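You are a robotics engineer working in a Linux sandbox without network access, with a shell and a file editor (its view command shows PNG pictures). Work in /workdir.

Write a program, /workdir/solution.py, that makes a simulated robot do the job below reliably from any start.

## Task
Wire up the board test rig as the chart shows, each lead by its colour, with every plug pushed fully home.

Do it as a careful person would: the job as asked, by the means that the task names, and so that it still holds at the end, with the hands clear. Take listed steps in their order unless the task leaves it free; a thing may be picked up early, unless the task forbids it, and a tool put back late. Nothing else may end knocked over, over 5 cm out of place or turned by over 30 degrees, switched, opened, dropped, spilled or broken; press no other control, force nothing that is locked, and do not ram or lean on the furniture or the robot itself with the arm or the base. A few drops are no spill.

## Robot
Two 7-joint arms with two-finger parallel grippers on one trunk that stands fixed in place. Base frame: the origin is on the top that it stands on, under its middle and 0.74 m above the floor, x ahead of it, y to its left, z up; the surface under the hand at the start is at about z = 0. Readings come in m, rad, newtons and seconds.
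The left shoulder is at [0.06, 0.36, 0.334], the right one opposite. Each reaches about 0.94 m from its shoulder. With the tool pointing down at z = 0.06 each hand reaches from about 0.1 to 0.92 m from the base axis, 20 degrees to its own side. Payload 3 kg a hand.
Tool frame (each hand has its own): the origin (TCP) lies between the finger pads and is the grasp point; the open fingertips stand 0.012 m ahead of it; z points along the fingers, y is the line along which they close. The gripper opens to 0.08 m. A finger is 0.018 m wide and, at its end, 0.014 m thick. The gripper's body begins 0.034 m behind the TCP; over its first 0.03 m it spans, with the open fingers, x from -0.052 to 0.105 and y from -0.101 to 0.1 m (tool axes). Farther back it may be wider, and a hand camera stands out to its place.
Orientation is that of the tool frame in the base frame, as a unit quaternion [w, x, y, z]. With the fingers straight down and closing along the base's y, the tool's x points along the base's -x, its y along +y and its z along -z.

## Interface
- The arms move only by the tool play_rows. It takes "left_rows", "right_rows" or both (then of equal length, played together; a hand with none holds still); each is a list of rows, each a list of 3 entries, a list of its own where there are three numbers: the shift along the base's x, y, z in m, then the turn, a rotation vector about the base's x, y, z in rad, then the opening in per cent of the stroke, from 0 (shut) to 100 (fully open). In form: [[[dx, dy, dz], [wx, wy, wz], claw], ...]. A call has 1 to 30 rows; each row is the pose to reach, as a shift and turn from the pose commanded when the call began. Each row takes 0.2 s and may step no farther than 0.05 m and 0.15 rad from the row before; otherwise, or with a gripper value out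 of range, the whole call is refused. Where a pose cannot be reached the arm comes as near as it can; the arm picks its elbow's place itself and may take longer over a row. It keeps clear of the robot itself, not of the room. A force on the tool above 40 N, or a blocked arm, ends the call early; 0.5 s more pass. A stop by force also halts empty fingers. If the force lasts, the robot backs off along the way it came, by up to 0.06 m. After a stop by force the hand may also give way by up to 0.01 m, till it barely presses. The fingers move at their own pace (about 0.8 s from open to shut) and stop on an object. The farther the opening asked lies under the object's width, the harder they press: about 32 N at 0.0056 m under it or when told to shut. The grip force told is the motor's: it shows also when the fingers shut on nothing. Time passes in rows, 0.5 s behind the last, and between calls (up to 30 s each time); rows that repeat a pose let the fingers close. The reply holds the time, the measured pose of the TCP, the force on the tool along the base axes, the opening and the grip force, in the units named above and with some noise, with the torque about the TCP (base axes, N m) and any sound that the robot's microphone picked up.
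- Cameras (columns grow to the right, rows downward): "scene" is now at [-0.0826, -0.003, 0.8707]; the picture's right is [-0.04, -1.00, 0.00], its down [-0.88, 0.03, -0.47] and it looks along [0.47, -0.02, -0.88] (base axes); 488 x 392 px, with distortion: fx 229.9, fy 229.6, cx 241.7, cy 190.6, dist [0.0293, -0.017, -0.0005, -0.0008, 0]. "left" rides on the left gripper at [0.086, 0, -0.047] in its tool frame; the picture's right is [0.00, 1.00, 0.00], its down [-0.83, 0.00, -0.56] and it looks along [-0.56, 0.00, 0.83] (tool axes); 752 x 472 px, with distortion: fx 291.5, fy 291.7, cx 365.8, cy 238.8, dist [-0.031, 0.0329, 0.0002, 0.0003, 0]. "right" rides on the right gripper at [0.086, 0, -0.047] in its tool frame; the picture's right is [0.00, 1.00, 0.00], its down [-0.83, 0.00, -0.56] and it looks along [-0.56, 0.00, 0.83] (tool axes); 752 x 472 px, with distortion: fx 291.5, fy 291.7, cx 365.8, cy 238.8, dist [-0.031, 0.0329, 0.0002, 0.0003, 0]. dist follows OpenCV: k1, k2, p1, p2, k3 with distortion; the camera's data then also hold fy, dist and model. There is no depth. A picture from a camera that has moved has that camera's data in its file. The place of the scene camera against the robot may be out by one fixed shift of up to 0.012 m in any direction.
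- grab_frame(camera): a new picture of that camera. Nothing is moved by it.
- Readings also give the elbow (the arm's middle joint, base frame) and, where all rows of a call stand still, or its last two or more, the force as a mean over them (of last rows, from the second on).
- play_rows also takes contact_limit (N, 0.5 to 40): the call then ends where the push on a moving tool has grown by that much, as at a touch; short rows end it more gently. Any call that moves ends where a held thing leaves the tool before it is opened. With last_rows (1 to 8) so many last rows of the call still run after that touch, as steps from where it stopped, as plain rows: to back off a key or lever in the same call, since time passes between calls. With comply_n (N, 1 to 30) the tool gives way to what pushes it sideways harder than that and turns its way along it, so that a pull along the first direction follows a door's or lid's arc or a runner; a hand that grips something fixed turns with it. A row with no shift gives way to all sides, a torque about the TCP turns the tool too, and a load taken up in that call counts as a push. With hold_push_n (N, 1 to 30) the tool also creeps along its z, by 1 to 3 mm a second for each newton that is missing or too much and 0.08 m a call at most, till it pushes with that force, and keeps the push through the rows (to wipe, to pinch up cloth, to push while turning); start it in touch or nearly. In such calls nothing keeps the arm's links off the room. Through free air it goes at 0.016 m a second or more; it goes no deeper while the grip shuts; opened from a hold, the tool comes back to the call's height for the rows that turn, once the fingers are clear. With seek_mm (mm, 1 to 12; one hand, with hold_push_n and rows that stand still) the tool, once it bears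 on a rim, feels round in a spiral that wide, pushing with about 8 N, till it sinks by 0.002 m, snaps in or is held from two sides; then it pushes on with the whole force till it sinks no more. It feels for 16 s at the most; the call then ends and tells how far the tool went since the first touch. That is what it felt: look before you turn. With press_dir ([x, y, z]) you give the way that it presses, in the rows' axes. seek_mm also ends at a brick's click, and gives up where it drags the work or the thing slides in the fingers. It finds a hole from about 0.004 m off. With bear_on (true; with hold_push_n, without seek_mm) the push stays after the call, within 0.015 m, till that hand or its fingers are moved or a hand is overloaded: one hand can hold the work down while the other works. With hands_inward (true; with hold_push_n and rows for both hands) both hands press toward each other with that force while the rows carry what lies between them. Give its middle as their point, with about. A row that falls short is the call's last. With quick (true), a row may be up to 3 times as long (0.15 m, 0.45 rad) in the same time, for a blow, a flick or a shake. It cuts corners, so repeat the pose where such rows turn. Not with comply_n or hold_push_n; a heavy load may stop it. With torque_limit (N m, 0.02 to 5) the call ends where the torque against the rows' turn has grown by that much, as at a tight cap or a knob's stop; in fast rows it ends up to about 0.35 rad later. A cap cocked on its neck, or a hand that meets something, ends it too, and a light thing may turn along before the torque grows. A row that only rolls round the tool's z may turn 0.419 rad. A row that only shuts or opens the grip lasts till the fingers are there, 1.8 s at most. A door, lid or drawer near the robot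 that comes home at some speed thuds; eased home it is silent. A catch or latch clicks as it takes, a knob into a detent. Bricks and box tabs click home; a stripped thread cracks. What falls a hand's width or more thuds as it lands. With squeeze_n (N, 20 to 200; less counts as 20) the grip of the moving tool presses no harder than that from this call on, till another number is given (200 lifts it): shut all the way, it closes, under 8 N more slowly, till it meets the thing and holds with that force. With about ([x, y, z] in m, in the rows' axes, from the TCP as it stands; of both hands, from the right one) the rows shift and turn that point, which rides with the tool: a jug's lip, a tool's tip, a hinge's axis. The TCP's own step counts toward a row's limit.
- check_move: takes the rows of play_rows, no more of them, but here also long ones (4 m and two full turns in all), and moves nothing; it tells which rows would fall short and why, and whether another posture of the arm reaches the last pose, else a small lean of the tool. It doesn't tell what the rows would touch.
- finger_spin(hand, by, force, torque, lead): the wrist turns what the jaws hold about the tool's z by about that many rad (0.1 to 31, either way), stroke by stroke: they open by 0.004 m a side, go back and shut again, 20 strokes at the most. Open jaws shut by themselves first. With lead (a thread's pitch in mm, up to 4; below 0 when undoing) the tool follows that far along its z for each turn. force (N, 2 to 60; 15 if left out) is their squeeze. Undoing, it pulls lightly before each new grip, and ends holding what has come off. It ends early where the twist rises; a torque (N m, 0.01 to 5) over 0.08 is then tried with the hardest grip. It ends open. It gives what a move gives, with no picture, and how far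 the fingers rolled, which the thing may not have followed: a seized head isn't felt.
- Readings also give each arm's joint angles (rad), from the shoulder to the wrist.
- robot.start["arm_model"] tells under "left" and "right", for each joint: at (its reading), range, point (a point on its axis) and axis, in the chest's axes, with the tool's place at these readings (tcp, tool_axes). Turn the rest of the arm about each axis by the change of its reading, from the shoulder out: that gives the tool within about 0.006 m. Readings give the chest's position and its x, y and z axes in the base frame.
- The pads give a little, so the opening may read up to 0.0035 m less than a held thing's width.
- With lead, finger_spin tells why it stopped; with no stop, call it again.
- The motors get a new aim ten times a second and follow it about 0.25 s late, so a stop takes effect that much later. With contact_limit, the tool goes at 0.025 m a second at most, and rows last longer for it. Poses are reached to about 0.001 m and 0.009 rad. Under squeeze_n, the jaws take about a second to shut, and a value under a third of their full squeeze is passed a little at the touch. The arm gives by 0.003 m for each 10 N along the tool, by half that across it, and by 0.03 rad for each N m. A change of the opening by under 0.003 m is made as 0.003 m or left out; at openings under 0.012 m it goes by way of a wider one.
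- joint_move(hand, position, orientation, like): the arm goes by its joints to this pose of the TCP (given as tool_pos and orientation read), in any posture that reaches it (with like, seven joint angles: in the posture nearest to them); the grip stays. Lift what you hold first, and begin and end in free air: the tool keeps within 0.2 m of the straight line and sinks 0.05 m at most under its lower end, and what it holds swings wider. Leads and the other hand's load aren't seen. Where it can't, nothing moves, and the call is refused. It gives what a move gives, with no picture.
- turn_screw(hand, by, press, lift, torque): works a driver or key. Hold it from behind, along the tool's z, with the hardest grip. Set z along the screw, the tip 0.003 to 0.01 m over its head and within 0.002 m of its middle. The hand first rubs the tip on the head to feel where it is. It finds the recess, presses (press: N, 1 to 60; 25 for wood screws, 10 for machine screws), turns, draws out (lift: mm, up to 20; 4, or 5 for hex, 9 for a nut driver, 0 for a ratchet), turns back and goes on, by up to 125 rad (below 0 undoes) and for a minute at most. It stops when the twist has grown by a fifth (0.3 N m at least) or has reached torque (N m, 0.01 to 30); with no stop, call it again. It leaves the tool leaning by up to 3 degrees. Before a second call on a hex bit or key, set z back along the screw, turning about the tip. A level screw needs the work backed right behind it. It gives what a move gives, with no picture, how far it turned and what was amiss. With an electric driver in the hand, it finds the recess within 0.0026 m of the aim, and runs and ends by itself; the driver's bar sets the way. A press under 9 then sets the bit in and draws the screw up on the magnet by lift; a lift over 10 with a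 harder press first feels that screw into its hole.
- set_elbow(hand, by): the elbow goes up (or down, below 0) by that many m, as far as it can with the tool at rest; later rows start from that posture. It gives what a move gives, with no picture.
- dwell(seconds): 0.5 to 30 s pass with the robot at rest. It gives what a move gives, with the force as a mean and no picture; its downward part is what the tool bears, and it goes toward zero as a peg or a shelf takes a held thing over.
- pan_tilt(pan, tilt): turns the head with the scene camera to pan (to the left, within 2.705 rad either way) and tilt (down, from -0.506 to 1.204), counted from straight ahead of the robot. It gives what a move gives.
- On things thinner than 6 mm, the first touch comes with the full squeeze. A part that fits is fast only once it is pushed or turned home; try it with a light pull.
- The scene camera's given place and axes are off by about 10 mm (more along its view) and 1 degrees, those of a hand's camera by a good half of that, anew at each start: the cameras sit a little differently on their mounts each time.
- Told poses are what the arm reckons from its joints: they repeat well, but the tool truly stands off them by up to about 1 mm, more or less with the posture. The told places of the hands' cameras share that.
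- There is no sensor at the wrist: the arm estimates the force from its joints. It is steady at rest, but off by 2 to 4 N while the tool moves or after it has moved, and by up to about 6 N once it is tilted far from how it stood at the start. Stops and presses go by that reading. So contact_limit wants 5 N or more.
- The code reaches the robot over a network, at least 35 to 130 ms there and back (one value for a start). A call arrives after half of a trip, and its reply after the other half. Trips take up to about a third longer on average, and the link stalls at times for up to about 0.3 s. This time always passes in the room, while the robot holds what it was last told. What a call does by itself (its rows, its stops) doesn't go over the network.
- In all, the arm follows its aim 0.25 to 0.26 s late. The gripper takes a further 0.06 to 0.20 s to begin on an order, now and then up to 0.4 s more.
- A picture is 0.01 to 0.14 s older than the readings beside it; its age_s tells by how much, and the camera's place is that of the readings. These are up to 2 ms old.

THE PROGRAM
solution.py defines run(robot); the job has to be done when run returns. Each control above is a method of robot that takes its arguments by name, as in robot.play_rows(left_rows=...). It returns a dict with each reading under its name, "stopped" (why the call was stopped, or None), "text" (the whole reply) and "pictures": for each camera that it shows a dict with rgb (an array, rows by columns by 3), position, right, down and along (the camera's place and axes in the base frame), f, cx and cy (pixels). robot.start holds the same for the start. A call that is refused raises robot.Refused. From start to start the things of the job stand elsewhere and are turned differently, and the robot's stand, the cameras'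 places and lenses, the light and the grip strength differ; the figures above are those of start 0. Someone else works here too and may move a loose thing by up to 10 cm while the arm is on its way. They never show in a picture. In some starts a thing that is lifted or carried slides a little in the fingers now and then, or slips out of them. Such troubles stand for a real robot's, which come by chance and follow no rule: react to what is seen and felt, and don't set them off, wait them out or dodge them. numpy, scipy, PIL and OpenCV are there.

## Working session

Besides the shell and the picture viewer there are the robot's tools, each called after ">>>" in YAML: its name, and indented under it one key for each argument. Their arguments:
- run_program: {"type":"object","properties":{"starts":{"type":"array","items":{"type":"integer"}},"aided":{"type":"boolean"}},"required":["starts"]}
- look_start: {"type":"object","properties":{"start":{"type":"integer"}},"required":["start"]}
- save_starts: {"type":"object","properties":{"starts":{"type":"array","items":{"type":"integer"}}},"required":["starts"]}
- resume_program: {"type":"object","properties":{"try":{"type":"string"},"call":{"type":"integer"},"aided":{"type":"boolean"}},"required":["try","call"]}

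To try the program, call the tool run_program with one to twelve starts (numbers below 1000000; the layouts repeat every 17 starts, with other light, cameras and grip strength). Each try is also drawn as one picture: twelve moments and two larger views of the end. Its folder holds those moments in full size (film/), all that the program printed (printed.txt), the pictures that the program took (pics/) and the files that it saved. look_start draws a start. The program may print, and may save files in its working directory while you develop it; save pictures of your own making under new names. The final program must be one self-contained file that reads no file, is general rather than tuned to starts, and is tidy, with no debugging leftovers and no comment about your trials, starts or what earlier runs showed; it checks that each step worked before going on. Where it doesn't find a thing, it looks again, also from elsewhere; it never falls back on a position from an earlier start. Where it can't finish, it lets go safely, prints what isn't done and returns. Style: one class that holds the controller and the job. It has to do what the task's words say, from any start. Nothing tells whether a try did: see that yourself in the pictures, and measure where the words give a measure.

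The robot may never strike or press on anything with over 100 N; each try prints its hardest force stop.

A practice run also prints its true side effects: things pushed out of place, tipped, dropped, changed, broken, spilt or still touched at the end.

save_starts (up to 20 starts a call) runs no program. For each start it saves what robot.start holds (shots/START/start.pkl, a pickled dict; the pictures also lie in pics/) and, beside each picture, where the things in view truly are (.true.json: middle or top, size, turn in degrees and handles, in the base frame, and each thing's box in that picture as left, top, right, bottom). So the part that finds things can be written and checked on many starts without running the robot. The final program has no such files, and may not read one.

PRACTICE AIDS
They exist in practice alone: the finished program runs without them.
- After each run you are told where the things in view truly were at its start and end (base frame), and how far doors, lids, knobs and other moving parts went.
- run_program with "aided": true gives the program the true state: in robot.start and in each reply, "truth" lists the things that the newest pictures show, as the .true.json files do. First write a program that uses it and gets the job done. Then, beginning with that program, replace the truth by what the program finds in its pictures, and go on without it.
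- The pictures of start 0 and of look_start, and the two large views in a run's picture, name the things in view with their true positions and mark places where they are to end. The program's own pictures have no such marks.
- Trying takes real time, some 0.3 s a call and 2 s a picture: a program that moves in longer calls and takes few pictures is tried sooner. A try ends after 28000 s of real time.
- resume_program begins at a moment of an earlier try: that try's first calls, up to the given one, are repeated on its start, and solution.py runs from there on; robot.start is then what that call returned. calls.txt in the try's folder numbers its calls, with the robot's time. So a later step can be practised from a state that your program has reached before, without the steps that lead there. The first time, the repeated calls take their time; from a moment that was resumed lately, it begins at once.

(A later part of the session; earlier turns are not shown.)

```bash
cd /workdir; cat src/a_head.py src/b_geom.py; cat src/f_plug.py
```

```text
"""Wires up the board test rig: each lead goes, by its colour, to the sockets that the chart shows.

Poses are (position, rotation matrix) pairs in the base frame. The rig's frame has its origin on
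the bench under the RAIL socket, x into the instruments and y to the left. A plug's frame has its
origin where the pin leaves the body, and x along the pin.
"""
import contextlib
import functools
import itertools
from types import SimpleNamespace

import cv2
import numpy as np
from scipy.optimize import least_squares, linear_sum_assignment
from scipy.spatial import cKDTree
from scipy.spatial.transform import Rotation

# The rig: the sockets' places along its front, and each instrument's span and height.
SOCKETS = {
    "supply +": 0.329, "supply EARTH": 0.293, "supply -": 0.257,
    "current meter A": 0.201, "current meter mA": 0.165, "current meter COM": 0.129,
    "jig BAT+": 0.072, "jig BAT-": 0.036, "jig RAIL": 0.0, "jig GND": -0.036, "jig USB": -0.072,
    "voltage meter V": -0.131, "voltage meter COM": -0.167, "flash unit USB": -0.239,
}
SOCKET_HEIGHT = 0.040
INSTRUMENTS = [(0.234, 0.348, 0.110), (0.105, 0.219, 0.100), (-0.094, 0.093, 0.075),
               (-0.190, -0.110, 0.100), (-0.272, -0.205, 0.075)]

# The chart behind the rig: about where its drawing of the instruments is, and how far it leans back.
CHART_MIDDLE, CHART_LEAN = np.array([0.195, 0.0, 0.35]), 0.26

# The plugs by the colour of the lead: their sizes, the widest gap of fingers that hold one fit for use,
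# and the depth at which its pin has surely entered a socket.
BODY_LENGTH, BOOT_LENGTH, EDGE_RADIUS = 0.028, 0.010, 0.0025
BANANA = SimpleNamespace(half_width=0.006, half_height=0.006, pin=0.014, widest=0.0139, entered=0.005)
USB = SimpleNamespace(half_width=0.008, half_height=0.005, pin=0.009, widest=0.0163, entered=0.0025)
PLUGS = {"black": BANANA, "red": BANANA, "green": BANANA, "yellow": BANANA, "white": USB, "blue": BANANA}

# The colour scores at which a pixel begins to have a lead's colour, and has it wholly.
COLOUR_SCALES = {"black": (0.4, 0.8), "red": (0.3, 0.9), "green": (0.12, 0.42), "yellow": (0.35, 0.95),
                 "white": (0.05, 0.35), "blue": (0.18, 0.56)}
SHADE_SCALES = {"black": (0.2, 1.2), "white": (-0.3, 0.4)}

# The robot: the mast of the head, the left hand's waiting place, the joint angles on an arm's first way there,
# a hand's corners, where the arms stand, and the point between the pads that a hand's camera faces (tool frame).
MAST = np.zeros(3), np.array([-0.2, 0.0, 0.62])
PARK = np.array([0.60, 0.33, 0.78])
UNFOLDING = np.array([[0.0, -0.08, 0.05, 1.0, 0.0, 1.9, 0.0], [2.1, 0.14, -2.2, 1.0, 0.2, 1.85, -0.1]])
HAND_CORNERS = np.array([[0.1, 0.0, -0.06], [0.0, 0.1, -0.06], [0.0, -0.1, -0.06]])
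BASES = np.array([[0.06, 0.36], [0.06, -0.36]])
PAD_FRONT = np.array([0.009, 0.0, 0.001])
HANDS = ("left", "right")
STROKE = 0.08
FINGER_THICKNESS = 0.014
EMPTY_GAP, THICKEST_CABLE = 0.0005, 0.008
GIVE = 0.0003  # how far an arm yields to a force, in m for each N
LIGHT_GRIP, FULL_GRIP = 20, 200

# The job: how far behind its front a plug is held, and the fingers' heights over the bench when
# they carry a plug, pass over the rig, are clear of all leads, draw a plugged lead taut and have a
# whole lead hanging from them.
GRIP_BACK = 0.021
CARRY_HEIGHT = 0.095
CLEAR_HEIGHT = 0.135
FREE_HEIGHT = 0.25
TAUT_HEIGHT = 0.42
HANG_HEIGHT = 0.505
OUT_LIMIT = 0.0035  # a plug that seems to stand farther out of its socket is not home

# Loose leads: the places along the rig where one may be laid, the distance between its plugs there, and
# the hand's way to land it (back from and aside of the far plug's spot, down, turned and leaning).
SLOTS = np.arange(-0.36, 0.431, 0.01)
LEAD_WIDTH = 0.05
LANDING = ((0.02, 0.02, 0.0, 2.7, 0.1), (0.02, 0.02, 0.06, 2.7, 0.2), (0.07, 0.025, 0.15, 2.7, 0.35),
           (0.11, 0.035, 0.25, 2.5, 0.4), (0.09, 0.07, 0.32, 1.3, 0.35))

# ---------------------------------------------------------------- geometry

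def turn(vector):
    return Rotation.from_rotvec(vector).as_matrix()


def turn_between(start, end):
    return Rotation.from_matrix(end @ start.T).as_rotvec()


def heading(yaw, pitch=0.0):
    """A frame whose x axis points along yaw and rises by pitch."""
    return turn([0, 0, yaw]) @ turn([0, -pitch, 0])


def yaw_of(rotation):
    return np.arctan2(rotation[1, 0], rotation[0, 0])


def fingers_down(yaw=0.0, tilt=0.0):
    """The tool's rotation with the camera behind the fingers, which lean forward by tilt."""
    return heading(yaw, tilt) @ np.diag([-1.0, 1.0, -1.0])


def place(pose, points):
    return pose[0] + np.asarray(points, float) @ pose[1].T


def within(pose, points):
    return (np.asarray(points, float) - pose[0]) @ pose[1]


def compose(outer, inner):
    return place(outer, inner[0]), outer[1] @ inner[1]


def invert(pose):
    return -pose[0] @ pose[1], pose[1].T


def shifted(pose, shift):
    return pose[0] + shift, pose[1]


def segment_distance(points, start, end):
    line = end - start
    share = np.clip((points - start) @ line / (line @ line + 1e-12), 0, 1)
    return np.linalg.norm(points - start - share[..., None] * line, axis=-1)


def box_points(xs, ys, zs, step):
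    axes = [np.linspace(low, high, int((high - low) / step) + 2) for low, high in (xs, ys, zs)]
    return np.array(list(itertools.product(*axes)))


def socket_point(rig, name):
    return place(rig, [0, SOCKETS[name], SOCKET_HEIGHT])


# ---------------------------------------------------------------- seeing the plugs

def body_points(shape):
    """Points on a plug's body, a box with rounded edges, in the plug's frame."""
    normals = box_points((-1, 1), (-1, 1), (-1, 1), 0.9)
    normals /= np.linalg.norm(normals, axis=1, keepdims=True)
    normals = np.vstack([normals, np.eye(3), -np.eye(3)])
    corners = box_points((EDGE_RADIUS - BODY_LENGTH, -EDGE_RADIUS),
                         np.array([-1, 1]) * (shape.half_width - EDGE_RADIUS),
                         np.array([-1, 1]) * (shape.half_height - EDGE_RADIUS), 1.0)
    return (corners[:, None] + EDGE_RADIUS * normals).reshape(-1, 3)


def outline(view, pose, shape, count=72):
    """Points of the body's outline (plug's frame) with their outward normals in the picture."""
    points = body_points(shape)
    pixels = project(view, place(pose, points))
    hull = cv2.convexHull(pixels.astype(np.float32), returnPoints=False)[:, 0]
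    hull = np.r_[hull, hull[0]]
    way = np.r_[0, np.cumsum(np.linalg.norm(np.diff(pixels[hull], axis=0), axis=1))]
    stops = np.linspace(0, way[-1], count, endpoint=False)
    points = np.column_stack([np.interp(stops, way, axis) for axis in points[hull].T])
    pixels = project(view, place(pose, points))
    normals = (np.roll(pixels, -1, 0) - np.roll(pixels, 1, 0))[:, ::-1] * [1, -1]
    normals /= np.linalg.norm(normals, axis=1, keepdims=True) + 1e-9
    boot = place(pose, [[-BODY_LENGTH, 0, 0], [-BODY_LENGTH - BOOT_LENGTH - 0.006, 0, -0.001]])
    boot_radius = 0.0038 * view.lens[0, 0] / max(within(view.pose, boot[0])[2], 0.02)
    free = (segment_distance(pixels, *project(view, boot)) > boot_radius) & in_picture(view, pixels)
    return points[free], normals[free]


def edge_drops(share, pixels, normals, span):
    """How steeply the share falls outward at offsets of up to span pixels from each outline point."""
    offsets = np.arange(-span - 1, span + 1.01, 0.25)
    profiles = sample(share, pixels[:, None] + offsets[:, None] * normals[:, None])
    return offsets[4:-4], profiles[:, :-8] - profiles[:, 8:]


def fit_plug(view, grey, colour, pose, spread, reach):
    """Moves a plug's pose till its outline lies on the edges in a picture.

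    spread is how far the pose may be off along and about the plug's axes, and reach how many
    pixels off the plug is looked for. Gives the pose and which points of the outline fit.
    """
    def moved(step):
        pivot = np.array([-BODY_LENGTH / 2, 0, 0])
        rotation = turn(step[3:] * spread[3:])
        return compose(pose, (pivot + step[:3] * spread[:3] - rotation @ pivot, rotation))

    share = colour_share(view.rgb, grey, colour, shades=True)
    step, spread = np.zeros(6), np.asarray(spread, float)
    for span in (None, 3.0, 2.0, 1.5):
        points, normals = outline(view, moved(step), PLUGS[colour])
        if len(points) < 10:
            return pose, np.zeros(1, bool)
        pixels, rows = project(view, place(moved(step), points)), np.arange(len(points))
        offsets, drops = edge_drops(share, pixels, normals, span or reach)
        if span is None:
            shifts = box_points((-reach, reach), (-reach, reach), (0, 0), 0.5)[::2, :2]
            shifts = shifts[np.linalg.norm(shifts, axis=1) < reach]
            columns = np.round(4 * (shifts @ normals.T + reach)).astype(int)
            support = np.sqrt(np.maximum(drops - 0.04, 0))[rows, columns].sum(1)
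            edges, found = pixels + shifts[support.argmax()], rows >= 0
        else:
            best = np.argmax(drops * np.exp(-0.5 * (offsets / span) ** 2), axis=1)
            weights = np.maximum(drops, 0) ** 2 * (np.abs(offsets - offsets[best, None]) < 1.3) + 1e-9
            edges = pixels + normals * (weights @ offsets / weights.sum(1))[:, None]
            found = drops[rows, best] > 0.17

        def misfit(trial):
            return np.sum((project(view, place(moved(trial), points)) - edges) * normals, axis=1)

        def residuals(trial):
            error = misfit(trial)[found] / ((span or reach) / 2.5)
            return np.r_[np.sign(error) * np.sqrt(np.log1p(error ** 2)), trial]

        step = least_squares(residuals, step, max_nfev=8).x
    return moved(step), found & (np.abs(misfit(step)) < 1.0)


def bench_map(view, rig, plugged):
    """The bench round the camera as seen from above, 1 mm to a pixel, with the part that is in sight."""
    camera = within(rig, view.pose[0])
    reach = min(1.1 * camera[2], 0.34)
    depth = np.clip(0.16 - camera[0], 0.2, rig[0][0] - 0.13)
    grid = plane_grid(place(rig, [-0.003, camera[1] + reach, 0.007]), -0.001 * rig[1][:, 1],
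                      -0.001 * rig[1][:, 0], int(2000 * reach), int(1000 * depth))
    pixels = project(view, grid)
    hidden = np.zeros(view.rgb.shape[:2], np.uint8)
    for name in plugged:
        block = box_points((-0.036, 0), (-0.009, 0.009), (-0.008, 0.008), 1.0)
        block = project(view, place((socket_point(rig, name), rig[1]), block))
        cv2.fillConvexPoly(hidden, cv2.convexHull(block.astype(np.int32)), 1)
    under_fingers = pixels[..., 1] < view.lens[1, 2] + 0.34 * view.lens[1, 1]
    shown = in_picture(view, pixels) & under_fingers
    seen = shown & (sample(hidden, pixels, cv2.INTER_NEAREST) == 0)
    shown[-1] = shown[:, 0] = shown[:, -1] = False
    rgb = sample(view.rgb, pixels)
    tint = np.median(rgb[seen], axis=0) if seen.any() else np.ones(3)
    light = np.where(seen, rgb.mean(2), tint.mean()).astype(np.uint8)
    grey = cv2.medianBlur(light, 61)[..., None] * tint / max(tint.mean(), 1)
    inner = cv2.erode(shown.astype(np.uint8), np.ones((45, 45), np.uint8))
    return SimpleNamespace(view=view, grid=grid, rgb=rgb, seen=seen, inner=inner, grey=grey, tint=tint)


def on_map(bench, point):
    """Whether a plug at a point would show on a bench map."""
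    corner = bench.grid[0, 0]
    row, column = (round((point - corner) @ (step - corner) / 1e-6) for step in (bench.grid[1, 0], bench.grid[0, 1]))
    return row < bench.inner.shape[0] and 0 <= column < bench.inner.shape[1] and bench.inner[max(row, 0), column]


def plug_pattern(shape, yaw):
    """Weights that answer with 1 to a plug on the bench map, with its body's middle in the centre."""
    down, across = np.mgrid[-34:35, -34:35] * 0.001
    ahead = -down * np.cos(yaw) - across * np.sin(yaw)
    side = np.abs(down * np.sin(yaw) - across * np.cos(yaw))
    body = (np.abs(ahead) < 0.012) & (side < shape.half_width)
    flanks = body & (side > 0.003)
    tail = (ahead < -0.016) & (ahead > -0.032) & (side < 0.002)
    around = ((np.abs(ahead + 0.004) < 0.018) & (np.abs(side - shape.half_width - 0.008) < 0.002)
              | (np.abs(ahead - 0.023) < 0.003) & (side < shape.half_width))
    parts = ((body, 0.3), (flanks, 0.5), (tail, 0.2), (around, -0.8))
    return sum(weight * part / part.sum() for part, weight in parts).astype(np.float32)


def grey_near(bench, point):
    nearest = np.linalg.norm(bench.grid[::4, ::4] - point, axis=-1).argmin()
    return bench.grey[::4, ::4].reshape(-1, 3)[nearest]


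def find_plugs(bench, rig, colour):
    """The loose plugs of one colour in a view from above, the clearest first. In doubt, a plug faces the rig."""
    shape = PLUGS[colour]
    share = colour_share(bench.rgb, bench.grey, colour) * bench.seen
    yaws = np.arange(36) * np.pi / 18
    answers = np.array([cv2.filter2D(share, -1, plug_pattern(shape, yaw), borderType=cv2.BORDER_CONSTANT)
                        + 0.03 * (np.cos(yaw) - 1) for yaw in yaws])
    best, plugs = answers.max(0) * bench.inner, []
    for _ in range(5):
        row, column = np.unravel_index(best.argmax(), best.shape)
        score = best[row, column]
        if score < 0.3:
            break
        cv2.circle(best, (int(column), int(row)), 11, 0, -1)
        middle = np.r_[bench.grid[row, column, :2], shape.half_height]
        rotation = rig[1] @ heading(yaws[answers[:, row, column].argmax()])
        pose, fits = fit_plug(bench.view, grey_near(bench, middle), colour,
                              (middle + rotation[:, 0] * BODY_LENGTH / 2, rotation),
                              [0.004, 0.004, 0.001, 0.02, 0.02, 0.2], 5.0)
        middle = place(pose, [-BODY_LENGTH / 2, 0, 0])
        if fits.sum() > max(0.5, 1 - score) * max(len(fits), 50) and all(
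                np.linalg.norm(middle - other.middle) > 0.011 for other in plugs):
            plugs.append(SimpleNamespace(colour=colour, shape=shape, pose=pose, middle=middle,
                                         clarity=score + fits.mean()))
    return sorted(plugs, key=lambda plug: -plug.clarity)


def plug_at_socket(bench, socket, colour):
    """The plug of this colour that sticks in a socket, wholly or in part, in a view from above, or None."""
    shape, fitted = PLUGS[colour], []
    for back in (0.0, 0.006, 0.012):
        start = shifted(socket, -back * socket[1][:, 0])
        pose, fits = fit_plug(bench.view, grey_near(bench, start[0] - [0.03, 0, 0]), colour, start,
                              [0.003, 0.001, 0.0005, 0.02, 0.02, 0.05], 4.0)
        out = -within(socket, pose[0])[0]
        if fits.sum() > 0.4 * max(len(fits), 50) and -0.003 < out < shape.pin:
            fitted.append(SimpleNamespace(colour=colour, shape=shape, pose=pose, clarity=fits.mean(), out=out,
                                          bench=bench, middle=place(pose, [-BODY_LENGTH / 2, 0, 0])))
    return max(fitted, key=lambda plug: plug.clarity, default=None)


def lead_masks(bench):
    """Where each lead shows on the bench map; dark patches that only line another lead are its shadow."""
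    masks = {}
    for colour in PLUGS:
        grey = cv2.dilate(bench.grey, np.ones((51, 51))) if colour == "white" else bench.grey
        score = colour_score(bench.rgb, grey, colour)
        shares = {"black": (0.45, 0.55), "white": (0.08, 0.35)}.get(colour, (0.25, 1.0))
        least, most = np.interp(shares, (0, 1), COLOUR_SCALES[colour])
        mask = (score > np.clip(0.55 * cv2.dilate(score, np.ones((7, 7))), least, most)) & bench.seen
        masks[colour] = cv2.morphologyEx(mask.astype(np.uint8), cv2.MORPH_OPEN, np.ones((2, 2)))
    others = cv2.dilate(sum(masks.values()) - masks["black"], np.ones((13, 13)))
    count, labels = cv2.connectedComponents(masks["black"])
    masks["black"] *= np.bincount(labels[others == 0], minlength=count)[labels] > 20
    return masks


def map_leads(bench, rig, plugged):
    """For each colour, the points of the bench map that its lead covers and which of them are as wide as a plug.

    A lead that is plugged in hangs above the bench near the rig, so its points are also given at that height.
    """
    camera, leads = bench.view.pose[0], {}
    for colour, mask in lead_masks(bench).items():
        wide = cv2.morphologyEx(mask, cv2.MORPH_OPEN, cv2.getStructuringElement(cv2.MORPH_ELLIPSE, (9, 9))) > 0
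        points = raised = bench.grid[mask > 0]
        hangs = colour in plugged.values()
        for _ in range(2 * hangs):
            height = np.interp(-within(rig, raised)[:, 0], (0.045, 0.16), (SOCKET_HEIGHT, 0.007))
            raised = camera + (points - camera) * ((camera[2] - height) / (camera[2] - points[:, 2]))[:, None]
        done = list(plugged.values()).count(colour) == 2
        leads[colour] = SimpleNamespace(points=points, raised=raised, wide=wide[mask > 0] & (not done), hangs=hangs)
    return leads


def follow_cable(plug, points):
    """Frames 1 cm apart along a plug's axis and on along its cable, each facing the way to the plug's pin."""
    frames = [(place(plug.pose, [-back, 0, 0]), heading(yaw_of(plug.pose[1]))) for back in (0.014, 0.024, 0.034)]
    hidden = 0
    while len(frames) < 25 and hidden < 4:
        x, y, _ = within(frames[-1], points).T
        ahead = (np.abs(np.hypot(x, y) - 0.01) < 0.002) & (np.abs(y) < -0.7 * x)
        hidden = 0 if ahead.sum() > 3 else hidden + 1
        rotation = frames[-1][1] @ heading(0 if hidden else np.median(np.arctan(y[ahead] / x[ahead])))
        frames.append((frames[-1][0] - 0.01 * rotation[:, 0], rotation))
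    return frames[:len(frames) - hidden]


def crossings(loose):
    """The pairs of colours whose loose leads cross each other."""
    def straddles(first, second):
        along, offset = np.diff(first, axis=0)[:, None], second - first[:-1, None]
        left = along[..., 0] * offset[..., 1] > along[..., 1] * offset[..., 0]
        return left[:, 1:] != left[:, :-1]

    lines = [(colour, np.array([point for point, _ in plug.cable])) for colour in loose for plug in loose[colour]]
    return {frozenset((first, second)) for (first, a), (second, b) in itertools.combinations(lines, 2)
            if first != second and (straddles(a, b) & straddles(b, a).T).any()}


def survey_plug(plug, bench):
    """Notes a plug's cable and what is in the fingers' way near it: other plugs, lying and hanging cables."""
    shape, points, plug.crowding = plug.shape, bench.leads[plug.colour].points, {}
    plug.cable = follow_cable(plug, points)
    plug.other_cable = [frame for other in bench.plugs[plug.colour] if other is not plug
                        for frame in follow_cable(other, points)]
    bodies = [place(other.pose, box_points((0, other.shape.pin), (-0.0015, 0.0015), (0, 0), 0.0015))
              for plugs in bench.plugs.values() for other in plugs if other is not plug]
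    lying, hanging = [], []
    for colour, lead in bench.leads.items():
        x, y, _ = within(plug.pose, lead.points).T
        beside = (x > -BODY_LENGTH - BOOT_LENGTH) & (x < 0.003) & (np.abs(y) < shape.half_width + 0.003)
        own = (x > -0.002) & (x < shape.pin + 0.003) & (np.abs(y) < shape.half_width) & (colour in ("white", "black"))
        if colour == "black":
            own |= beside & (np.abs(y) > shape.half_width - 0.001)
        if colour == plug.colour:
            own |= beside
            for (start, _), (end, _) in zip(plug.cable, plug.cable[1:]):
                own |= segment_distance(lead.points[:, :2], start[:2], end[:2]) < 0.005
        on_top = np.sum(beside & ~own & (np.abs(y) < 0.004)) > 15
        if colour != plug.colour or not lead.hangs:
            bodies.append(lead.points[~own & lead.wide])
        lying.append(lead.raised[~own & (lead.raised[:, 2] < 0.022)])
        hanging.append(lead.raised[~own & (lead.hangs or on_top)])
        near = ~own & (np.abs(x + GRIP_BACK) < 0.016) & (np.abs(y) < 0.026)
        plug.crowding[colour] = min(near.sum() / 100, 0.6) + min(np.sum(near & lead.wide) / 30, 1.5) + on_top
    plug.bodies, plug.lying, plug.hanging = np.vstack(bodies), np.vstack(lying), np.vstack(hanging)


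def laid_plug(point):
    """What is known of a plug that has been laid down and not yet seen again."""
    return SimpleNamespace(middle=point, cable=[(point, np.eye(3))], crowding={})


def area_within(points, frame, xs, half_width):
    """How many square millimetres the points of a bench map cover in a strip along a frame's x axis."""
    x, y, _ = within(frame, points).T
    return int(np.sum((x > xs[0]) & (x < xs[1]) & (np.abs(y) < half_width)))
```

```bash
cd /workdir; cat src/g_plan.py; cat dev/mk.sh dev/hook.py dev/show.sh dev/res2.py
```

```text
# ---------------------------------------------------------------- choosing grasps

HAND_POINTS = np.vstack([
    box_points((-0.022, 0.022), (-0.101, 0.101), (-0.034, -0.034), 0.011),
    box_points((-0.028, 0.028), (-0.103, 0.103), (-0.075, -0.055), 0.03),
    box_points((-0.052, -0.029), (-0.018, 0.018), (-0.045, -0.045), 0.004),
    box_points((-0.052, -0.052), (-0.018, 0.018), (-0.082, -0.045), 0.012),
    box_points((0.094, 0.094), (-0.022, 0.022), (-0.049, -0.049), 0.011),
    box_points((0.109, 0.109), (-0.022, 0.022), (-0.068, -0.068), 0.011)])


def clearance(tool, opening, rig, plugged):
    """How far the hand stays from the instruments and the plugs in them, at a pose and straight above it."""
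    outer = opening / 2 + FINGER_THICKNESS
    fingers = box_points((-0.009, 0.009), (-outer, outer), (-0.034, 0.012), 0.015)
    x, y, z = within(rig, place(tool, np.vstack([HAND_POINTS, fingers]))).T[..., None]
    blocks = [(0.0, right - 0.008, left + 0.008, top) for right, left, top in INSTRUMENTS]
    blocks += [(0.042, SOCKETS[name] - 0.008, SOCKETS[name] + 0.008, SOCKET_HEIGHT + 0.006) for name in plugged]
    depth, right, left, top = np.array(blocks).T
    gaps = np.maximum([-depth - x, np.maximum(right - y, y - left), z - top], 0)
    return np.linalg.norm(gaps, axis=0).min()


def grasp_pose(plug, grasp):
    """The tool's pose for a grasp on a lying plug or its cable."""
    point = place(plug, grasp.point)
    point[2] = grasp.height + 0.012 * np.cos(grasp.tilt) + 0.009 * np.sin(grasp.tilt)
    return point, fingers_down(yaw_of(plug[1]) + grasp.yaw, grasp.tilt)


def under_fingers(points, tool, opening, margin=0.0):
    """The area of a bench map's points that lies under or between the open fingers."""
    frame = tool[0], heading(yaw_of(-tool[1]))
    return area_within(points, frame, (-0.011 - 2 * margin, 0.014 + margin), opening / 2 + FINGER_THICKNESS + margin)


def make_grasp(plug, point, yaw, behind, skew, tilt):
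    """A grasp at a point and yaw in the plug's frame, which lies that far along the lead behind the body's middle.

    On the body, the fingertips stay above lying cables.
    """
    on_body = abs(behind) < 0.015
    width = 0.007 if behind > 0.015 else 2 * plug.shape.half_width - 0.004 * (not on_body)
    grasp = SimpleNamespace(point=point, yaw=yaw + skew, tilt=tilt, on_body=on_body, behind=max(behind, 0),
                            height=0.0012 if on_body else 0.0003, ahead=plug.pose[1][:, 0], onward=[],
                            opening=(width + 0.018 * abs(np.sin(skew))) / np.cos(skew) + 0.009)
    tool = grasp_pose(plug.pose, grasp)
    grasp.bodies = under_fingers(plug.bodies, tool, grasp.opening)
    grasp.lying = under_fingers(plug.lying, tool, grasp.opening, 0.001)
    grasp.hanging = under_fingers(plug.hanging, tool, grasp.opening, 0.003)
    if on_body and grasp.lying > 12:
        grasp.height = 0.0042
    grasp.tool = grasp_pose(plug.pose, grasp)
    return grasp


def can_take(arm, rig, plugged, grasp):
    """Whether the wrist can turn that far, which is farther inward than outward, and the hand has room."""
    return (-1.6 < inward(arm) * yaw_of(-grasp.tool[1]) < 2.9
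            and clearance(grasp.tool, grasp.opening, rig, plugged) > 0.0045)


def misses_near(tool, missed):
    return sum(np.linalg.norm(tool[0][:2] - grasp.tool[0][:2]) < 0.008 for grasp in missed)


def creep(plug, grasp):
    """How far a plug slides forward while fingers that shut askew turn it square."""
    return min(1.4 * plug.shape.half_width * grasp.yaw ** 2, 0.004)


def hold_on(tool, plug, grasp, forward=0.0):
    """The pose in the tool of a plug that lay flat and that the fingers have centred, squared and slid forward."""
    rotation = heading(yaw_of(-tool[1]))
    front = np.r_[tool[0][:2], plug.shape.half_height] + rotation @ ([forward, 0, 0] - grasp.point)
    return compose(invert(tool), (front, rotation))


def plugging_grasp(arm, rig, plugged, missed, plug, name):
    """The cost of the best grasp with which this arm can take a plug and push it into a socket, and that grasp."""
    options, point, socket = [], np.array([-GRIP_BACK, 0, 0]), (socket_point(rig, name), rig[1])
    for share, tilt in itertools.product(np.arange(0, 0.81, 0.2), np.arange(0.25, 0.56, 0.025)):
        skew = -np.clip(yaw_of(plug.pose[1]), -share, share)
        grasp = make_grasp(plug, point, 0.0, GRIP_BACK - BODY_LENGTH / 2, skew, tilt)
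        home = compose(socket, invert(hold_on(grasp.tool, plug, grasp)))
        home = shifted(home, [0, 0, 0.0012 - grasp.height])
        grasp.onward = [shifted(grasp.tool, [0, 0, 0.08]), shifted(home, [0, 0, 0.045]), home]
        if (grasp.bodies < 10 and misses_near(grasp.tool, missed) < 2 and can_take(arm, rig, plugged, grasp)
                and clearance(home, 2 * plug.shape.half_width + 0.009, rig, []) > 0.002):
            cost = 3 * tilt + 3 * skew ** 2 + share / 10 + (grasp.lying > 12) + min(grasp.hanging / 50, 4)
            options.append((cost, grasp, home))
    options = sorted(options, key=lambda option: option[0])[:25]
    costs = [cost + max(least_strain(arm, pose) for pose in (grasp.tool, shifted(grasp.tool, [0, 0, 0.11]), home))
             for cost, grasp, home in options]
    return (min(costs), options[np.argmin(costs)][1]) if options and min(costs) < 10 else (np.inf, None)


def socket_grasp(rig, plug, socket):
    """The most upright grasp on a plug in a socket that leaves the hand room to push it home."""
    grasp = SimpleNamespace(point=np.array([-GRIP_BACK, 0, 0]), yaw=0.0, on_body=True, behind=0.007,
                            height=SOCKET_HEIGHT - plug.shape.half_height + 0.0012,
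                            opening=2 * plug.shape.half_width + 0.009)
    for grasp.tilt in np.arange(0.25, 0.56, 0.025):
        if clearance(grasp_pose(socket, grasp), grasp.opening, rig, []) > 0.002:
            break
    grasp.tool = grasp_pose((plug.pose[0], socket[1]), grasp)
    return grasp


def fetching_grasp(arm, rig, plugged, missed, plug):
    """The cost of the best grasp on a plug, its pin or its cable, to bring it to a better place, and that grasp.

    Where the cable runs alongside that of the lead's other plug, a grasp would take both. Fingers that are
    far askew push the plug off by its body before they reach its pin, and at its boot they slip off its edge.
    """
    options, fronts = [], [(place(plug.pose, [x, 0, 0]), plug.cable[0][1]) for x in (0.01, -0.003)]
    for index, frame in enumerate(fronts + plug.cable[:20], -len(fronts)):
        point, rotation = compose(invert(plug.pose), frame)
        doubled = index > 1 and any(np.linalg.norm(frame[0] - other) < 0.009 for other, _ in plug.other_cable)
        cost = 6 * doubled + (0.5 + 0.2 * index if index > 1 else 0.8 * max(-index, 0))
        cost += 2 * (index > 1) * sum(miss.behind > 0.015 for miss in missed) + 100 * (index == 2)
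        widest = 0.6 if index < -1 else 0.9
        for skew, tilt in itertools.product(np.arange(-widest, widest + 0.01, 0.3), (0.0, 0.2, 0.4)):
            grasp = make_grasp(plug, point, yaw_of(rotation), 0.01 * index, skew, tilt)
            grasp.ahead = frame[1][:, 0]
            if can_take(arm, rig, plugged, grasp):
                options.append((cost + grasp.bodies / 4 + grasp.lying / (150 if grasp.on_body else 25)
                                + grasp.hanging / 50 + 4 * np.sin(skew) ** 2 + tilt
                                + 3 * misses_near(grasp.tool, missed), grasp))
    options = sorted(options, key=lambda option: option[0])[:50]
    costs = [cost + max(least_strain(arm, shifted(grasp.tool, [0, 0, up])) for up in (0, 0.11))
             for cost, grasp in options]
    return (min(costs), options[np.argmin(costs)][1]) if options and min(costs) < 60 else (np.inf, None)


def sweep_start(rig, plugged, plug, tool):
    """How far aside the shut fingers come down, clear of the hanging cables, to push them out of the way."""
    options = [(np.inf, np.zeros(3))]
    for distance, angle in itertools.product(np.arange(0, 0.046, 0.0075), np.arange(16) * np.pi / 8):
        shift = distance * rig[1] @ heading(angle)[:, 0]
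        start = shifted(tool, shift + [0, 0, 0.01])
        if clearance(start, 0.0, rig, plugged) > 0.004:
            taut = max(distance * np.cos(angle), 0)
            options.append((under_fingers(plug.hanging, start, 0.0, 0.003) / 25 + 25 * distance + 80 * taut, shift))
    return min(options, key=lambda option: option[0])[1]


# ---------------------------------------------------------------- choosing places

def rig_y(rig, plug):
    return within(rig, plug.middle)[1]


def cramping(points):
    """By how much plugs at these points lie too near to an arm's base for the hand to take them leaning forward."""
    offsets = (points[..., None, :2] - BASES) * [1, 1.3]
    return np.maximum(0.315 - np.linalg.norm(offsets, axis=-1).min(-1), 0)


def clear_spots(rig, bench, colour, wanted, other_end, asides=(0.0,)):
    """Places for a plug to lie in front of the rig, with their costs, the best first.

    A good place is near the rig's y = wanted, on that side of the lead's other end, which is at
    y = other_end, and clear of the other leads at each of some distances aside.
    """
    others = [lead for name, lead in bench.leads.items() if name != colour]
    unseen = bench.grid[~bench.seen][::9]
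    points = within(rig, np.vstack([lead.raised for lead in others] + [unseen]))[:, :2]
    weights = np.concatenate([np.full(len(lead.raised), 1.5 + 2 * lead.hangs) + lead.wide for lead in others]
                             + [np.full(len(unseen), 2.0)])
    options = []
    for depth, y in itertools.product(np.arange(0.08, 0.161, 0.01), wanted + np.arange(-0.14, 0.141, 0.007)):
        if SLOTS[0] - 0.04 < y < SLOTS[-1] + 0.04:
            covered = sum(weights @ np.exp(-np.sum(((points - [-depth, y + aside]) / [0.03, 0.028]) ** 2, axis=1))
                          for aside in asides) / 200
            width = (y - other_end) * np.sign(wanted - other_end)
            cost = (covered + 8 * abs(y - wanted) + 150 * (y - wanted) ** 2 + 8 * abs(depth - 0.09) + (width < 0)
                    + 80 * max(0.045 - abs(width), 0) + 30 * max(abs(width) - 0.22, 0))
            spot = place(rig, [-depth, y, 0])
            options.append((cost + 150 * cramping(spot), spot))
    return sorted(options, key=lambda option: option[0])


def laying_pose(arm, spots, grasp):
    """The cost of the best of some spots for a held plug, and the tool's pose that lays it there, facing the rig."""
    options = []
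    for cost, spot in spots[:120:2]:
        pose = spot + [-grasp.behind, 0, np.clip(grasp.tool[0][2], 0.014, 0.017)], fingers_down(0, grasp.tilt)
        options.append((cost + least_strain(arm, pose) / 3, pose))
    return min(options, key=lambda option: option[0])


def lifting_path(arm, bend, grasp):
    """The cost of the best way to lift a whole lead by a plug, and its tool poses.

    The hand goes up over the lead's bend, so that a lead that is hooked into it is not dragged toward the rig.
    """
    side, options = inward(arm), []
    for x, aside in itertools.product((0.27, 0.3, 0.33, 0.36), (-0.1, -0.05, 0.0, 0.05, 0.1, 0.15)):
        path = [(np.array([x, bend[1] + aside * side, z]), fingers_down(side * yaw))
                for z, yaw in ((0.17, 0.8), (HANG_HEIGHT - grasp.behind, 2.1))]
        off_bend = np.linalg.norm((path[0][0] - bend)[:2])
        options.append((15 * off_bend + max(least_strain(arm, pose) for pose in path) / 3, path))
    return min(options, key=lambda option: option[0])


def landing_path(arm, rig, spots, grasp):
    """The cost of the best spot for the far plug of a hanging lead, that spot, and the tool's poses to land it.

    The held plug is led round in a U. It always points the way it goes, so that the lead gets no twist.
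    """
    side, top, options = inward(arm), HANG_HEIGHT - grasp.behind, []
    for cost, spot in spots[:90:3]:
        path = [(place((spot, rig[1]), [-back, side * aside, max(top - drop, 0.13)]),
                 rig[1] @ heading(0, -lean) @ fingers_down(side * yaw, grasp.tilt))
                for back, aside, drop, yaw, lean in LANDING]
        options.append((cost + max(least_strain(arm, pose) for pose in path) / 3, spot, path))
    return min(options, key=lambda option: option[0])


def pair_up(rig, plugs, names):
    """Pairs of a plug and a socket's name, with costs: the lead's other plug is neither covered nor dragged along."""
    pairs = []
    for plug, name in itertools.product(plugs, names):
        cost = 2 * abs(SOCKETS[name] - rig_y(rig, plug))
        for other in plugs:
            if other is not plug:
                point = within(rig, other.middle)[:2]
                leg = np.array([[-0.07, SOCKETS[name]], [point[0] - 0.17, rig_y(rig, plug)]])
                gap = min(segment_distance(point, *leg), segment_distance(point, leg[0] * [0, 1], leg[0]))
                cost += 2.5 * np.exp(-(gap / 0.028) ** 2) + 12 * max(abs(SOCKETS[name] - point[1]) - 0.14, 0)
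        pairs.append((cost, plug, name))
    return pairs


# ---------------------------------------------------------------- choosing the order

def lead_places(rig, plugs):
    """Points of a loose lead in the rig's frame, its plugs first: as it lies, and as it would lie in each slot."""
    stops, ends = (0, 5, 10, 15), (plugs * 2)[:2]
    lying = [within(rig, plug.cable[:stop + 1][-1][0])[:2] for stop in stops for plug in ends]
    laid = [[-0.09 - 0.01 * stop, side * LEAD_WIDTH / 2] for stop in stops for side in (-1, 1)]
    return np.concatenate([[lying], laid + np.outer(SLOTS, [0, 1])[:, None]])


def covering(ends, places):
    """How badly a lead that hangs in a V between two points along the rig covers a loose lead in each place."""
    depth, aside = -places[..., 0], np.abs(places[..., 1] - np.mean(ends))
    outside = aside - np.interp(depth, (0.07, 0.2), (np.ptp(ends) / 2, 0.02))
    under = (np.exp(-(np.hypot(np.maximum(outside, 0), np.maximum(depth - 0.2, 0)) / 0.03) ** 2)
             * np.interp(-outside, (0.03, 0.07), (1.0, 0.5)))
    return 1.5 * under[:, :2].sum(1) + 0.3 * under[:, 2:].max(1)


def overlap(first, second):
    """How much two loose leads are in each other's way, for each pair of their places."""
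    offsets = (first[:, None, :, None] - second[:, None]) / [0.06, 0.028]
    near = np.exp(-np.sum(offsets ** 2, -1))
    return 4 * np.maximum(near[:, :, :2].max((2, 3)), near[..., :2].max((2, 3))) + 1.0 * near.max((2, 3))


def next_action(rig, wiring, loose, linked, movable):
    """The lead to go on with, the slot to move it to (None: it is plugged in), and whether it is lifted for that.

    A plugged lead hangs over the bench in front of its sockets, where plugs are then hard to take. So all
    orders are played through, in which the leads that would be covered may first be moved to a free slot.
    """
    ends = {colour: np.array([SOCKETS[name] for name in names]) for colour, names in wiring.items()}
    places = {colour: lead_places(rig, plugs) for colour, plugs in loose.items()}
    ys = {colour: places[colour][:, :2, 1].mean(1) for colour in loose}
    goals = {colour: np.clip(ys[colour], ends[colour].min(), ends[colour].max()) for colour in loose}
    far = {colour: np.interp(np.abs(ys[colour] - goals[colour]), (0.05, 0.19, 0.5), (0, 0.3, 6)) for colour in loose}
    covered = {(top, lead): covering(ends[top], places[lead]) for top in wiring for lead in loose}
    crowded = {pair: overlap(places[pair[0]], places[pair[1]]) for pair in itertools.permutations(loose, 2)}
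    slots = place(rig, [[-0.08, y, 0] for y in (0, *SLOTS)])

    def hindered(top, lead, at):
        """A lead is covered by the one that is plugged in, or lies on that one's way to its sockets."""
        return covered[top, lead] + ((ys[lead] - ys[top][at[top]]) * (ys[lead] - goals[top][at[top]]) < 0)

    def partners(lead, at):
        return [other for other in wiring if {lead, other} in linked and not at[lead] and not at.get(other)]

    def dragging(lead, others, at):
        """A lead on its way to its sockets drags a loose one that is hooked into it, and pulls on a plugged one."""
        way = abs(ys[lead][0] - ends[lead].mean())
        return sum(0.2 + 5 * way if other in others else 2.5 for other in partners(lead, at))

    def picking(lead, others, at):
        costs = [sum(plug.crowding.get(other, 0) for other in others if not at[other]) for plug in loose[lead]]
        return (min(costs) + 0.5 * max(costs)) * (not at[lead])

    def moving(lead, others, at):
        """The costs of moving a lead to each slot, and for which it has to be lifted rather than shifted."""
        lifted = np.abs(ys[lead] - ys[lead][0]) > (0 if partners(lead, at) else 0.2)
        for other in others:
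            lifted |= (ys[other][at[other]] - ys[lead][0]) * (ys[other][at[other]] - ys[lead]) < 0
        barred = ((np.abs(slots[:, 1]) > np.where(lifted, 0.26, 0.49)) | lifted & (PLUGS[lead] is USB)
                  | (lead not in movable))
        upset = sum(2.5 if PLUGS[other] is USB else 0.7 for other in partners(lead, at) if other in others)
        return (1 + (0.3 + upset) * lifted + 100 * barred + 100 * cramping(slots)
                + sum(crowded[lead, other][:, at[other]] for other in others)
                + sum(covered[top, lead] for top in wiring if top != lead and top not in others)), lifted

    def outcome(order):
        at, total, actions = dict.fromkeys(order, 0), 0.0, []
        for turn_number, colour in enumerate(order):
            later = order[turn_number + 1:]
            for rank, lead in [*enumerate(later, 1), (0, colour)]:
                hooked = colour in partners(lead, at) if rank else partners(lead, at)
                if at[lead] or not (hooked or rank and hindered(colour, lead, at)[0] > 0.3):
                    continue
                others = [other for other in (colour, *later) if other != lead]
                costs, lifted = moving(lead, others, at)
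                costs[0] = 2.5 * len(partners(lead, at))
                slot = np.argmin(costs + far[lead] + sum(hindered(top, lead, at) for top in others[:rank]))
                if slot:
                    total += costs[slot] + picking(lead, others, at) + 0.01 * len(later)
                    at[lead] = slot
                    actions.append((lead, SLOTS[slot - 1], bool(lifted[slot])))
            total += (far[colour][at[colour]] + dragging(colour, later, at) + picking(colour, later, at)
                      + sum(hindered(colour, lead, at)[at[lead]] for lead in later))
            actions.append((colour, None, False))
        return total, actions

    return min(map(outcome, itertools.permutations(loose)), key=lambda result: result[0])[1][0]
cd /workdir; cat src/[a-h]_*.py > dev/sol.py
if [ "$1" = final ]; then cp dev/sol.py solution.py; else cat dev/sol.py dev/hook.py $1 > solution.py; fi
python3 -c "import solution" && python3 -m pyflakes dev/sol.py 2>/dev/null; rm -rf __pycache__


# ================= practice only
import pickle as _pk, functools as _ft, traceback as _tb
np.set_printoptions(precision=1, suppress=True, linewidth=250)
_LOG = []; _F = [None]; _ST = SimpleNamespace(n=0, pic=None, truth=None, clock=0)
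def _say(*a): print(*a, file=_F[0], flush=True)
def _pose(p): return '%s e%s' % (np.asarray(p[0]) * 1000, Rotation.from_matrix(p[1]).as_euler('xyz', degrees=True))
def _fmt(v):
    if isinstance(v, tuple) and len(v) == 2 and getattr(v[1], 'shape', 0) == (3, 3): return _pose(v)
    if isinstance(v, np.ndarray): return str(v * 1000) if v.size <= 7 else 'arr'
    if isinstance(v, SimpleNamespace):
        if hasattr(v, 'clarity'): return '<%s %s yaw %.0f c%.2f%s>' % (v.colour, v.middle * 1000, np.degrees(yaw_of(v.pose[1])), v.clarity, ' out %.1f' % (v.out * 1000) if hasattr(v, 'out') else '')
        if hasattr(v, 'tilt'): return '<at %s yaw %.1f tilt %.2f b%d l%d h%d>' % (v.point[:2] * 1000, v.yaw, v.tilt, *[getattr(v, k, 0) for k in ('bodies', 'lying', 'hanging')])
        if hasattr(v, 'lifting'): return '%s %s %s >%s %s land %s cost %.1f' % ('PLUG' if getattr(v, 'name', 0) else 'FETCH', v.hand[0], _fmt(v.plug), getattr(v, 'name', 0) or '%.0f' % (getattr(v, 'near_spots', v.spots)[0][1][1] * 1000), _fmt(v.grasp), _fmt(getattr(v, 'far_spot', None)), getattr(v, 'cost', 0))
        if hasattr(v, 'plugs'): return ' '.join(_fmt(p) for c in v.plugs for p in v.plugs[c])
        return '_'
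    if isinstance(v, (list, tuple)): return '(' + ', '.join(_fmt(x) for x in v) + ')'
    if isinstance(v, set): return str([tuple(x) for x in v])
    if isinstance(v, dict): return '{}'
    if isinstance(v, float): return '%.3f' % v
    return str(v)[:60]
def _slim(v):
    if isinstance(v, SimpleNamespace):
        if hasattr(v, 'grid'): return ('bench', _slim(v.view))
        if hasattr(v, 'lifting'): return SimpleNamespace(**{k: _slim(x) for k, x in vars(v).items() if 'spots' not in k})
        if hasattr(v, 'lens') or hasattr(v, 'clarity'): return SimpleNamespace(**{k: x for k, x in vars(v).items() if k not in ('rgb', 'bench', 'bodies', 'lying', 'hanging')})
        return v
    if isinstance(v, np.ndarray): return v if v.size < 400 else None
    if isinstance(v, list) and len(v) > 100: return None
    if isinstance(v, (list, tuple)): return type(v)(_slim(x) for x in v)
    if isinstance(v, dict): return {k: _slim(x) for k, x in v.items()}
    return v if isinstance(v, (str, int, float, type(None), np.number)) else None
class _Proxy:
    def __init__(s, r): s.r = r; s.start = r.start; s.Refused = r.Refused
    def __getattr__(s, name):
        def call(**kw):
            _ST.n += 1
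            try: l = getattr(s.r, name)(**kw)
            except s.r.Refused as e: _say('   #%d REFUSED' % _ST.n, name, e, np.array(kw.get('position', 0)) * 1000, np.array(kw.get('like', 0))); raise
            if name == 'grab_frame':
                _ST.pic = (_ST.n + 4, kw['camera']); _ST.truth = l.get('truth')
                _LOG.append(dict(f='pic', n=_ST.n, cam=kw['camera'], truth=_ST.truth, pic={k: v for k, v in l['pictures'][kw['camera']].items() if k != 'rgb'}))
                _say('   #%d PIC' % _ST.n); return l
            h = kw.get('hand') or ('left' if 'left_rows' in kw else 'right'); _ST.clock = l['clock']
            cmd = np.array(kw[h + '_rows'][-1][0]) * 1000 if name == 'play_rows' else ''
            _say('   #%d %s %s t%.0f' % (_ST.n, name[:5], h[0], l['clock']), cmd, '->', np.array(l[h + '_tool_pos']) * 1000, 'F', np.array(l.get(h + '_mean force', l[h + '_force'])), 'g%.1f' % (l[h + '_finger_gap'] * 1000),
                 'q', np.array(l[h + '_joint angles']) if name != 'play_rows' or kw.get('contact_limit') == 10 else '', l.get('heard') or '', 'STOP ' + l['stopped'][:130] if l['stopped'] else '', l['text'][:300] if 'seek_mm' in kw else '')
            _LOG.append(dict(f='call', n=_ST.n, name=name, hand=h, state={k: v for k, v in l.items() if k not in ('pictures', 'text', 'truth')}))
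            return l
        return call
def _wrap(f, method, before, cond=lambda a, k: True):
    @_ft.wraps(f)
    def g(*a, **k):
        b = a[1:] if method else a
        if before: _say('>', f.__name__, _fmt([x for x in b if not hasattr(x, 'grid') and not callable(x)]))
        try: r = f(*a, **k)
        except Exception as e:
            if before: _say('!!', f.__name__, repr(e))
            raise
        if not cond(a, k): return r
        if f.__name__ == 'look': r.pic = _ST.pic; return r
        if f.__name__ == 'fit_plug': _say('=', 'fit', _pose(a[3]), '->', _pose(r[0]), '%d/%d' % (r[1].sum(), len(r[1])))
        elif r is not None or not before: _say('=', f.__name__, _fmt(r))
        _LOG.append(dict(f=f.__name__, n=_ST.n, args=_slim(b), kw=k, ret=_slim(r), pic=_ST.pic))
        if f.__name__ in ('approach', 'aim') and _ST.truth:
            col = b[0].colour if f.__name__ != 'look_down' else 'none'
            _say('  truth', [(np.array(t['centre']) * 1000, t['yaw'] + 90, t['tilt']) for t in _ST.truth if t['name'] == col + ' test plug'])
        return r
    return g
for _n in ('flatten', 'approach', 'carry_out', 'lay_out', 'aim', 'enter', 'push_home', 'seat', 'level', 'let_go', 'lay_down', 'shed_cable', 'reseat', 'inspect', 'measure_rig', 'locate', 'check_plugs', 'read_chart', 'pull_out', 'start_over'):
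    if hasattr(RigWirer, _n): setattr(RigWirer, _n, _wrap(getattr(RigWirer, _n), True, True))
for _n in ('look_down', 'look'): setattr(RigWirer, _n, _wrap(getattr(RigWirer, _n), True, False))
for _n in ('adjust', 'socket_offset', 'next_action', 'crossings', 'sweep_start', 'laying_pose', 'plug_at_socket', 'hold_on'):
    if _n != 'hold_on': globals()[_n] = _wrap(globals()[_n], False, False)
fit_plug = _wrap(fit_plug, False, False, lambda a, k: a[5] not in (4.0, 5.0))
def print(*a, _p=print, **k):
    if 'file' in k or str(a[0]).startswith(('plugged', 'Trace')): _p(*a, **k)
    else: _p('PRINT', *a, file=_F[0])
def run(robot):
    _F[0] = open('notes.txt', 'w'); w = RigWirer(_Proxy(robot))
    try: w.run()
    except Exception: _say(_tb.format_exc()); print('Trace', _tb.format_exc()[-400:])
    print('plugged', len(w.plugged), 't', _ST.clock, 'calls', _ST.n)
    _pk.dump(dict(log=_LOG, rigs=w.rigs, nominal=w.nominal, error=w.mount_error, plugged=w.plugged), open('log.pkl', 'wb'))
show () 
{ 
    awk -v lo=$2 -v hi=$3 '{ if (match($0,/^   #[0-9]+/)) n=substr($0,5,RLENGTH-4)+0; if (n>=lo && n<=hi) print }' runs/$1/notes.txt | sed 's/  */ /g' | cut -c1-${4:-230}
}
# usage: res2.py RUN:call:body ...  -> /tmp/ex.py for several resumes, told apart by the clock
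import sys; sys.path.insert(0,'/workdir/dev')
from viz import *
import re
out='\n_CASES = {}\n'
for k,arg in enumerate(sys.argv[1:]):
    run,call,body=arg.split(':',2); call=int(call); D=load(run)
    st=[l for l in D['log'] if l['f']=='call' and l['n']<=call][-1]; call=st['n']
    plugged={}
    T=open(glob.glob('/workdir/runs/'+run)[0]+'/notes.txt').read(); T=T[:T.index('   #%d '%call)]
    for blk in T.split('> carry_out')[1:]:
        m=re.match(r' \(PLUG \w <(\w+) .*?> >(.*?) <at',blk)
        if m and 'snap' in blk.replace('not snap',''): plugged[m.group(2)]=m.group(1)
    L=lambda d:'{'+', '.join('%r: tuple(map(np.array, %r))'%(k,[np.asarray(x).tolist() for x in v]) for k,v in d.items())+'}'
    out+=f'''
def _exp(self):
    self.wiring = CHART; self.hand = {st['hand']!r}; self.plugged = {plugged!r}
    self.rigs = {L(D['rigs'])}
    self.nominal = {L(D['nominal'])}
    self.mount_error = {{k: np.array(v) for k, v in { {k:v.tolist() for k,v in D['error'].items()}!r}.items()}}
    {body}
_CASES[{st['state']['clock']}] = _exp
'''
    print(run,'resume call',call-T.count('REFUSED'),'clock',st['state']['clock'],st['hand'],len(plugged))
out+='''RigWirer.run = lambda self: _CASES[min(_CASES, key=lambda t: abs(t - self.state['clock']))](self)
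_i = RigWirer.__init__
def _init(self, robot):
    robot.start = dict(robot.start, pictures={h: dict(right=[1, 0, 0], down=[0, 1, 0], along=[0, 0, 1], position=[0, 0, 0]) for h in HANDS}); _i(self, robot)
RigWirer.__init__ = _init
'''
open('/tmp/ex.py','w').write(out)
```

```bash
cd /workdir; sed -n 495,505p src/h_job.py; ls runs | tail -14; for r in runs/050_*; do echo == $r; grep -c . $r/notes.txt; grep -n "PRINT" $r/notes.txt | cut -c1-150 | uniq -c -f1 | head -14; done
```

```text
    def level(self, shape, socket, hold, rest):
        """A pin that found its hole only with the hand held higher points downward: the hand leans to level it."""
        higher = self.tip(shape, socket, hold)[2]
        if higher < 0.0017 or self.heard["snap"]:
            return
        self.play((self.force - rest) * GIVE / 2, step=0.004, hold=1, contact_limit=40)
        position, rotation = self.pose()
        for angle in np.arange(min(higher / (shape.pin + 0.003), 0.22), 0.05, -0.04):
            lean = turn(-angle * socket[1][:, 1])
            goal = socket[0] + lean @ (position - socket[0]), lean @ rotation
            if place(goal, HAND_POINTS)[:, 2].min() > 0.008:
049_start157
049_start208
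050_start261
050_start262
050_start264
050_start266
050_start268
050_start269
050_start270
050_start271
050_start272
050_start274
050_start276
050_start277
== runs/050_start261
3438
      1 679:PRINT Trouble: the pin does not enter the socket
      1 965:PRINT Trouble: the plug does not come to its end stop
      1 1153:PRINT Trouble: the plug was not home in jig USB
      1 1208:PRINT Trouble: the plug does not snap home
      3 1275:PRINT Trouble: the plug is not between the fingers
      2 1440:PRINT Trouble: something lies under the hand
      3 1512:PRINT Trouble: the plug is not between the fingers
      1 1575:PRINT Trouble with the white lead: its plug cannot be brought home
     10 1671:PRINT Trouble: the plug is not between the fingers
      1 2004:PRINT Trouble: the plug is no longer where it was seen
      1 2009:PRINT Trouble with the white lead: its plug cannot be brought home
      1 2094:PRINT Trouble: the plug is no longer where it was seen
      7 2122:PRINT Trouble: the plug is not between the fingers
      1 2345:PRINT Trouble: the plug is no longer where it was seen
== runs/050_start262
1150
== runs/050_start264
1539
      2 916:PRINT Trouble: the plug does not come to its end stop
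      1 1131:PRINT Trouble: the plug was not home in flash unit USB, jig USB
      2 1190:PRINT Trouble: the plug does not snap home
== runs/050_start266
928
      1 370:PRINT Trouble: something lies under the hand
== runs/050_start268
817
== runs/050_start269
1031
== runs/050_start270
1080
      1 277:PRINT Trouble: the way is out of the arm's reach
      1 716:PRINT Trouble: stopped in row 1 (left hand): the force on the tool passed its limit at 40 N (the readings are from after the stop); the commanded 
      1 751:PRINT Trouble: the lead has left the fingers
== runs/050_start271
1094
== runs/050_start272
971
== runs/050_start274
1176
      1 417:PRINT Trouble: the plug does not come to its end stop
      1 425:PRINT The plug is put down on the spot: the lead is caught or has left the fingers
      2 486:PRINT Trouble: the plug does not snap home
      1 952:PRINT Trouble: the plug does not come to its end stop
      1 960:PRINT The plug is put down on the spot: the lead is caught or has left the fingers
      1 1011:PRINT Trouble: the plug does not snap home
== runs/050_start276
1391
      1 255:PRINT Trouble: the plug does not come to its end stop
      1 347:PRINT Trouble: the plug was not home in current meter A
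      1 391:PRINT Trouble: the plug does not snap home
      1 462:PRINT Trouble: the plug was not home in current meter A
      1 522:PRINT Trouble: the plug does not snap home
      1 1169:PRINT Trouble: the way is out of the arm's reach
== runs/050_start277
915
```

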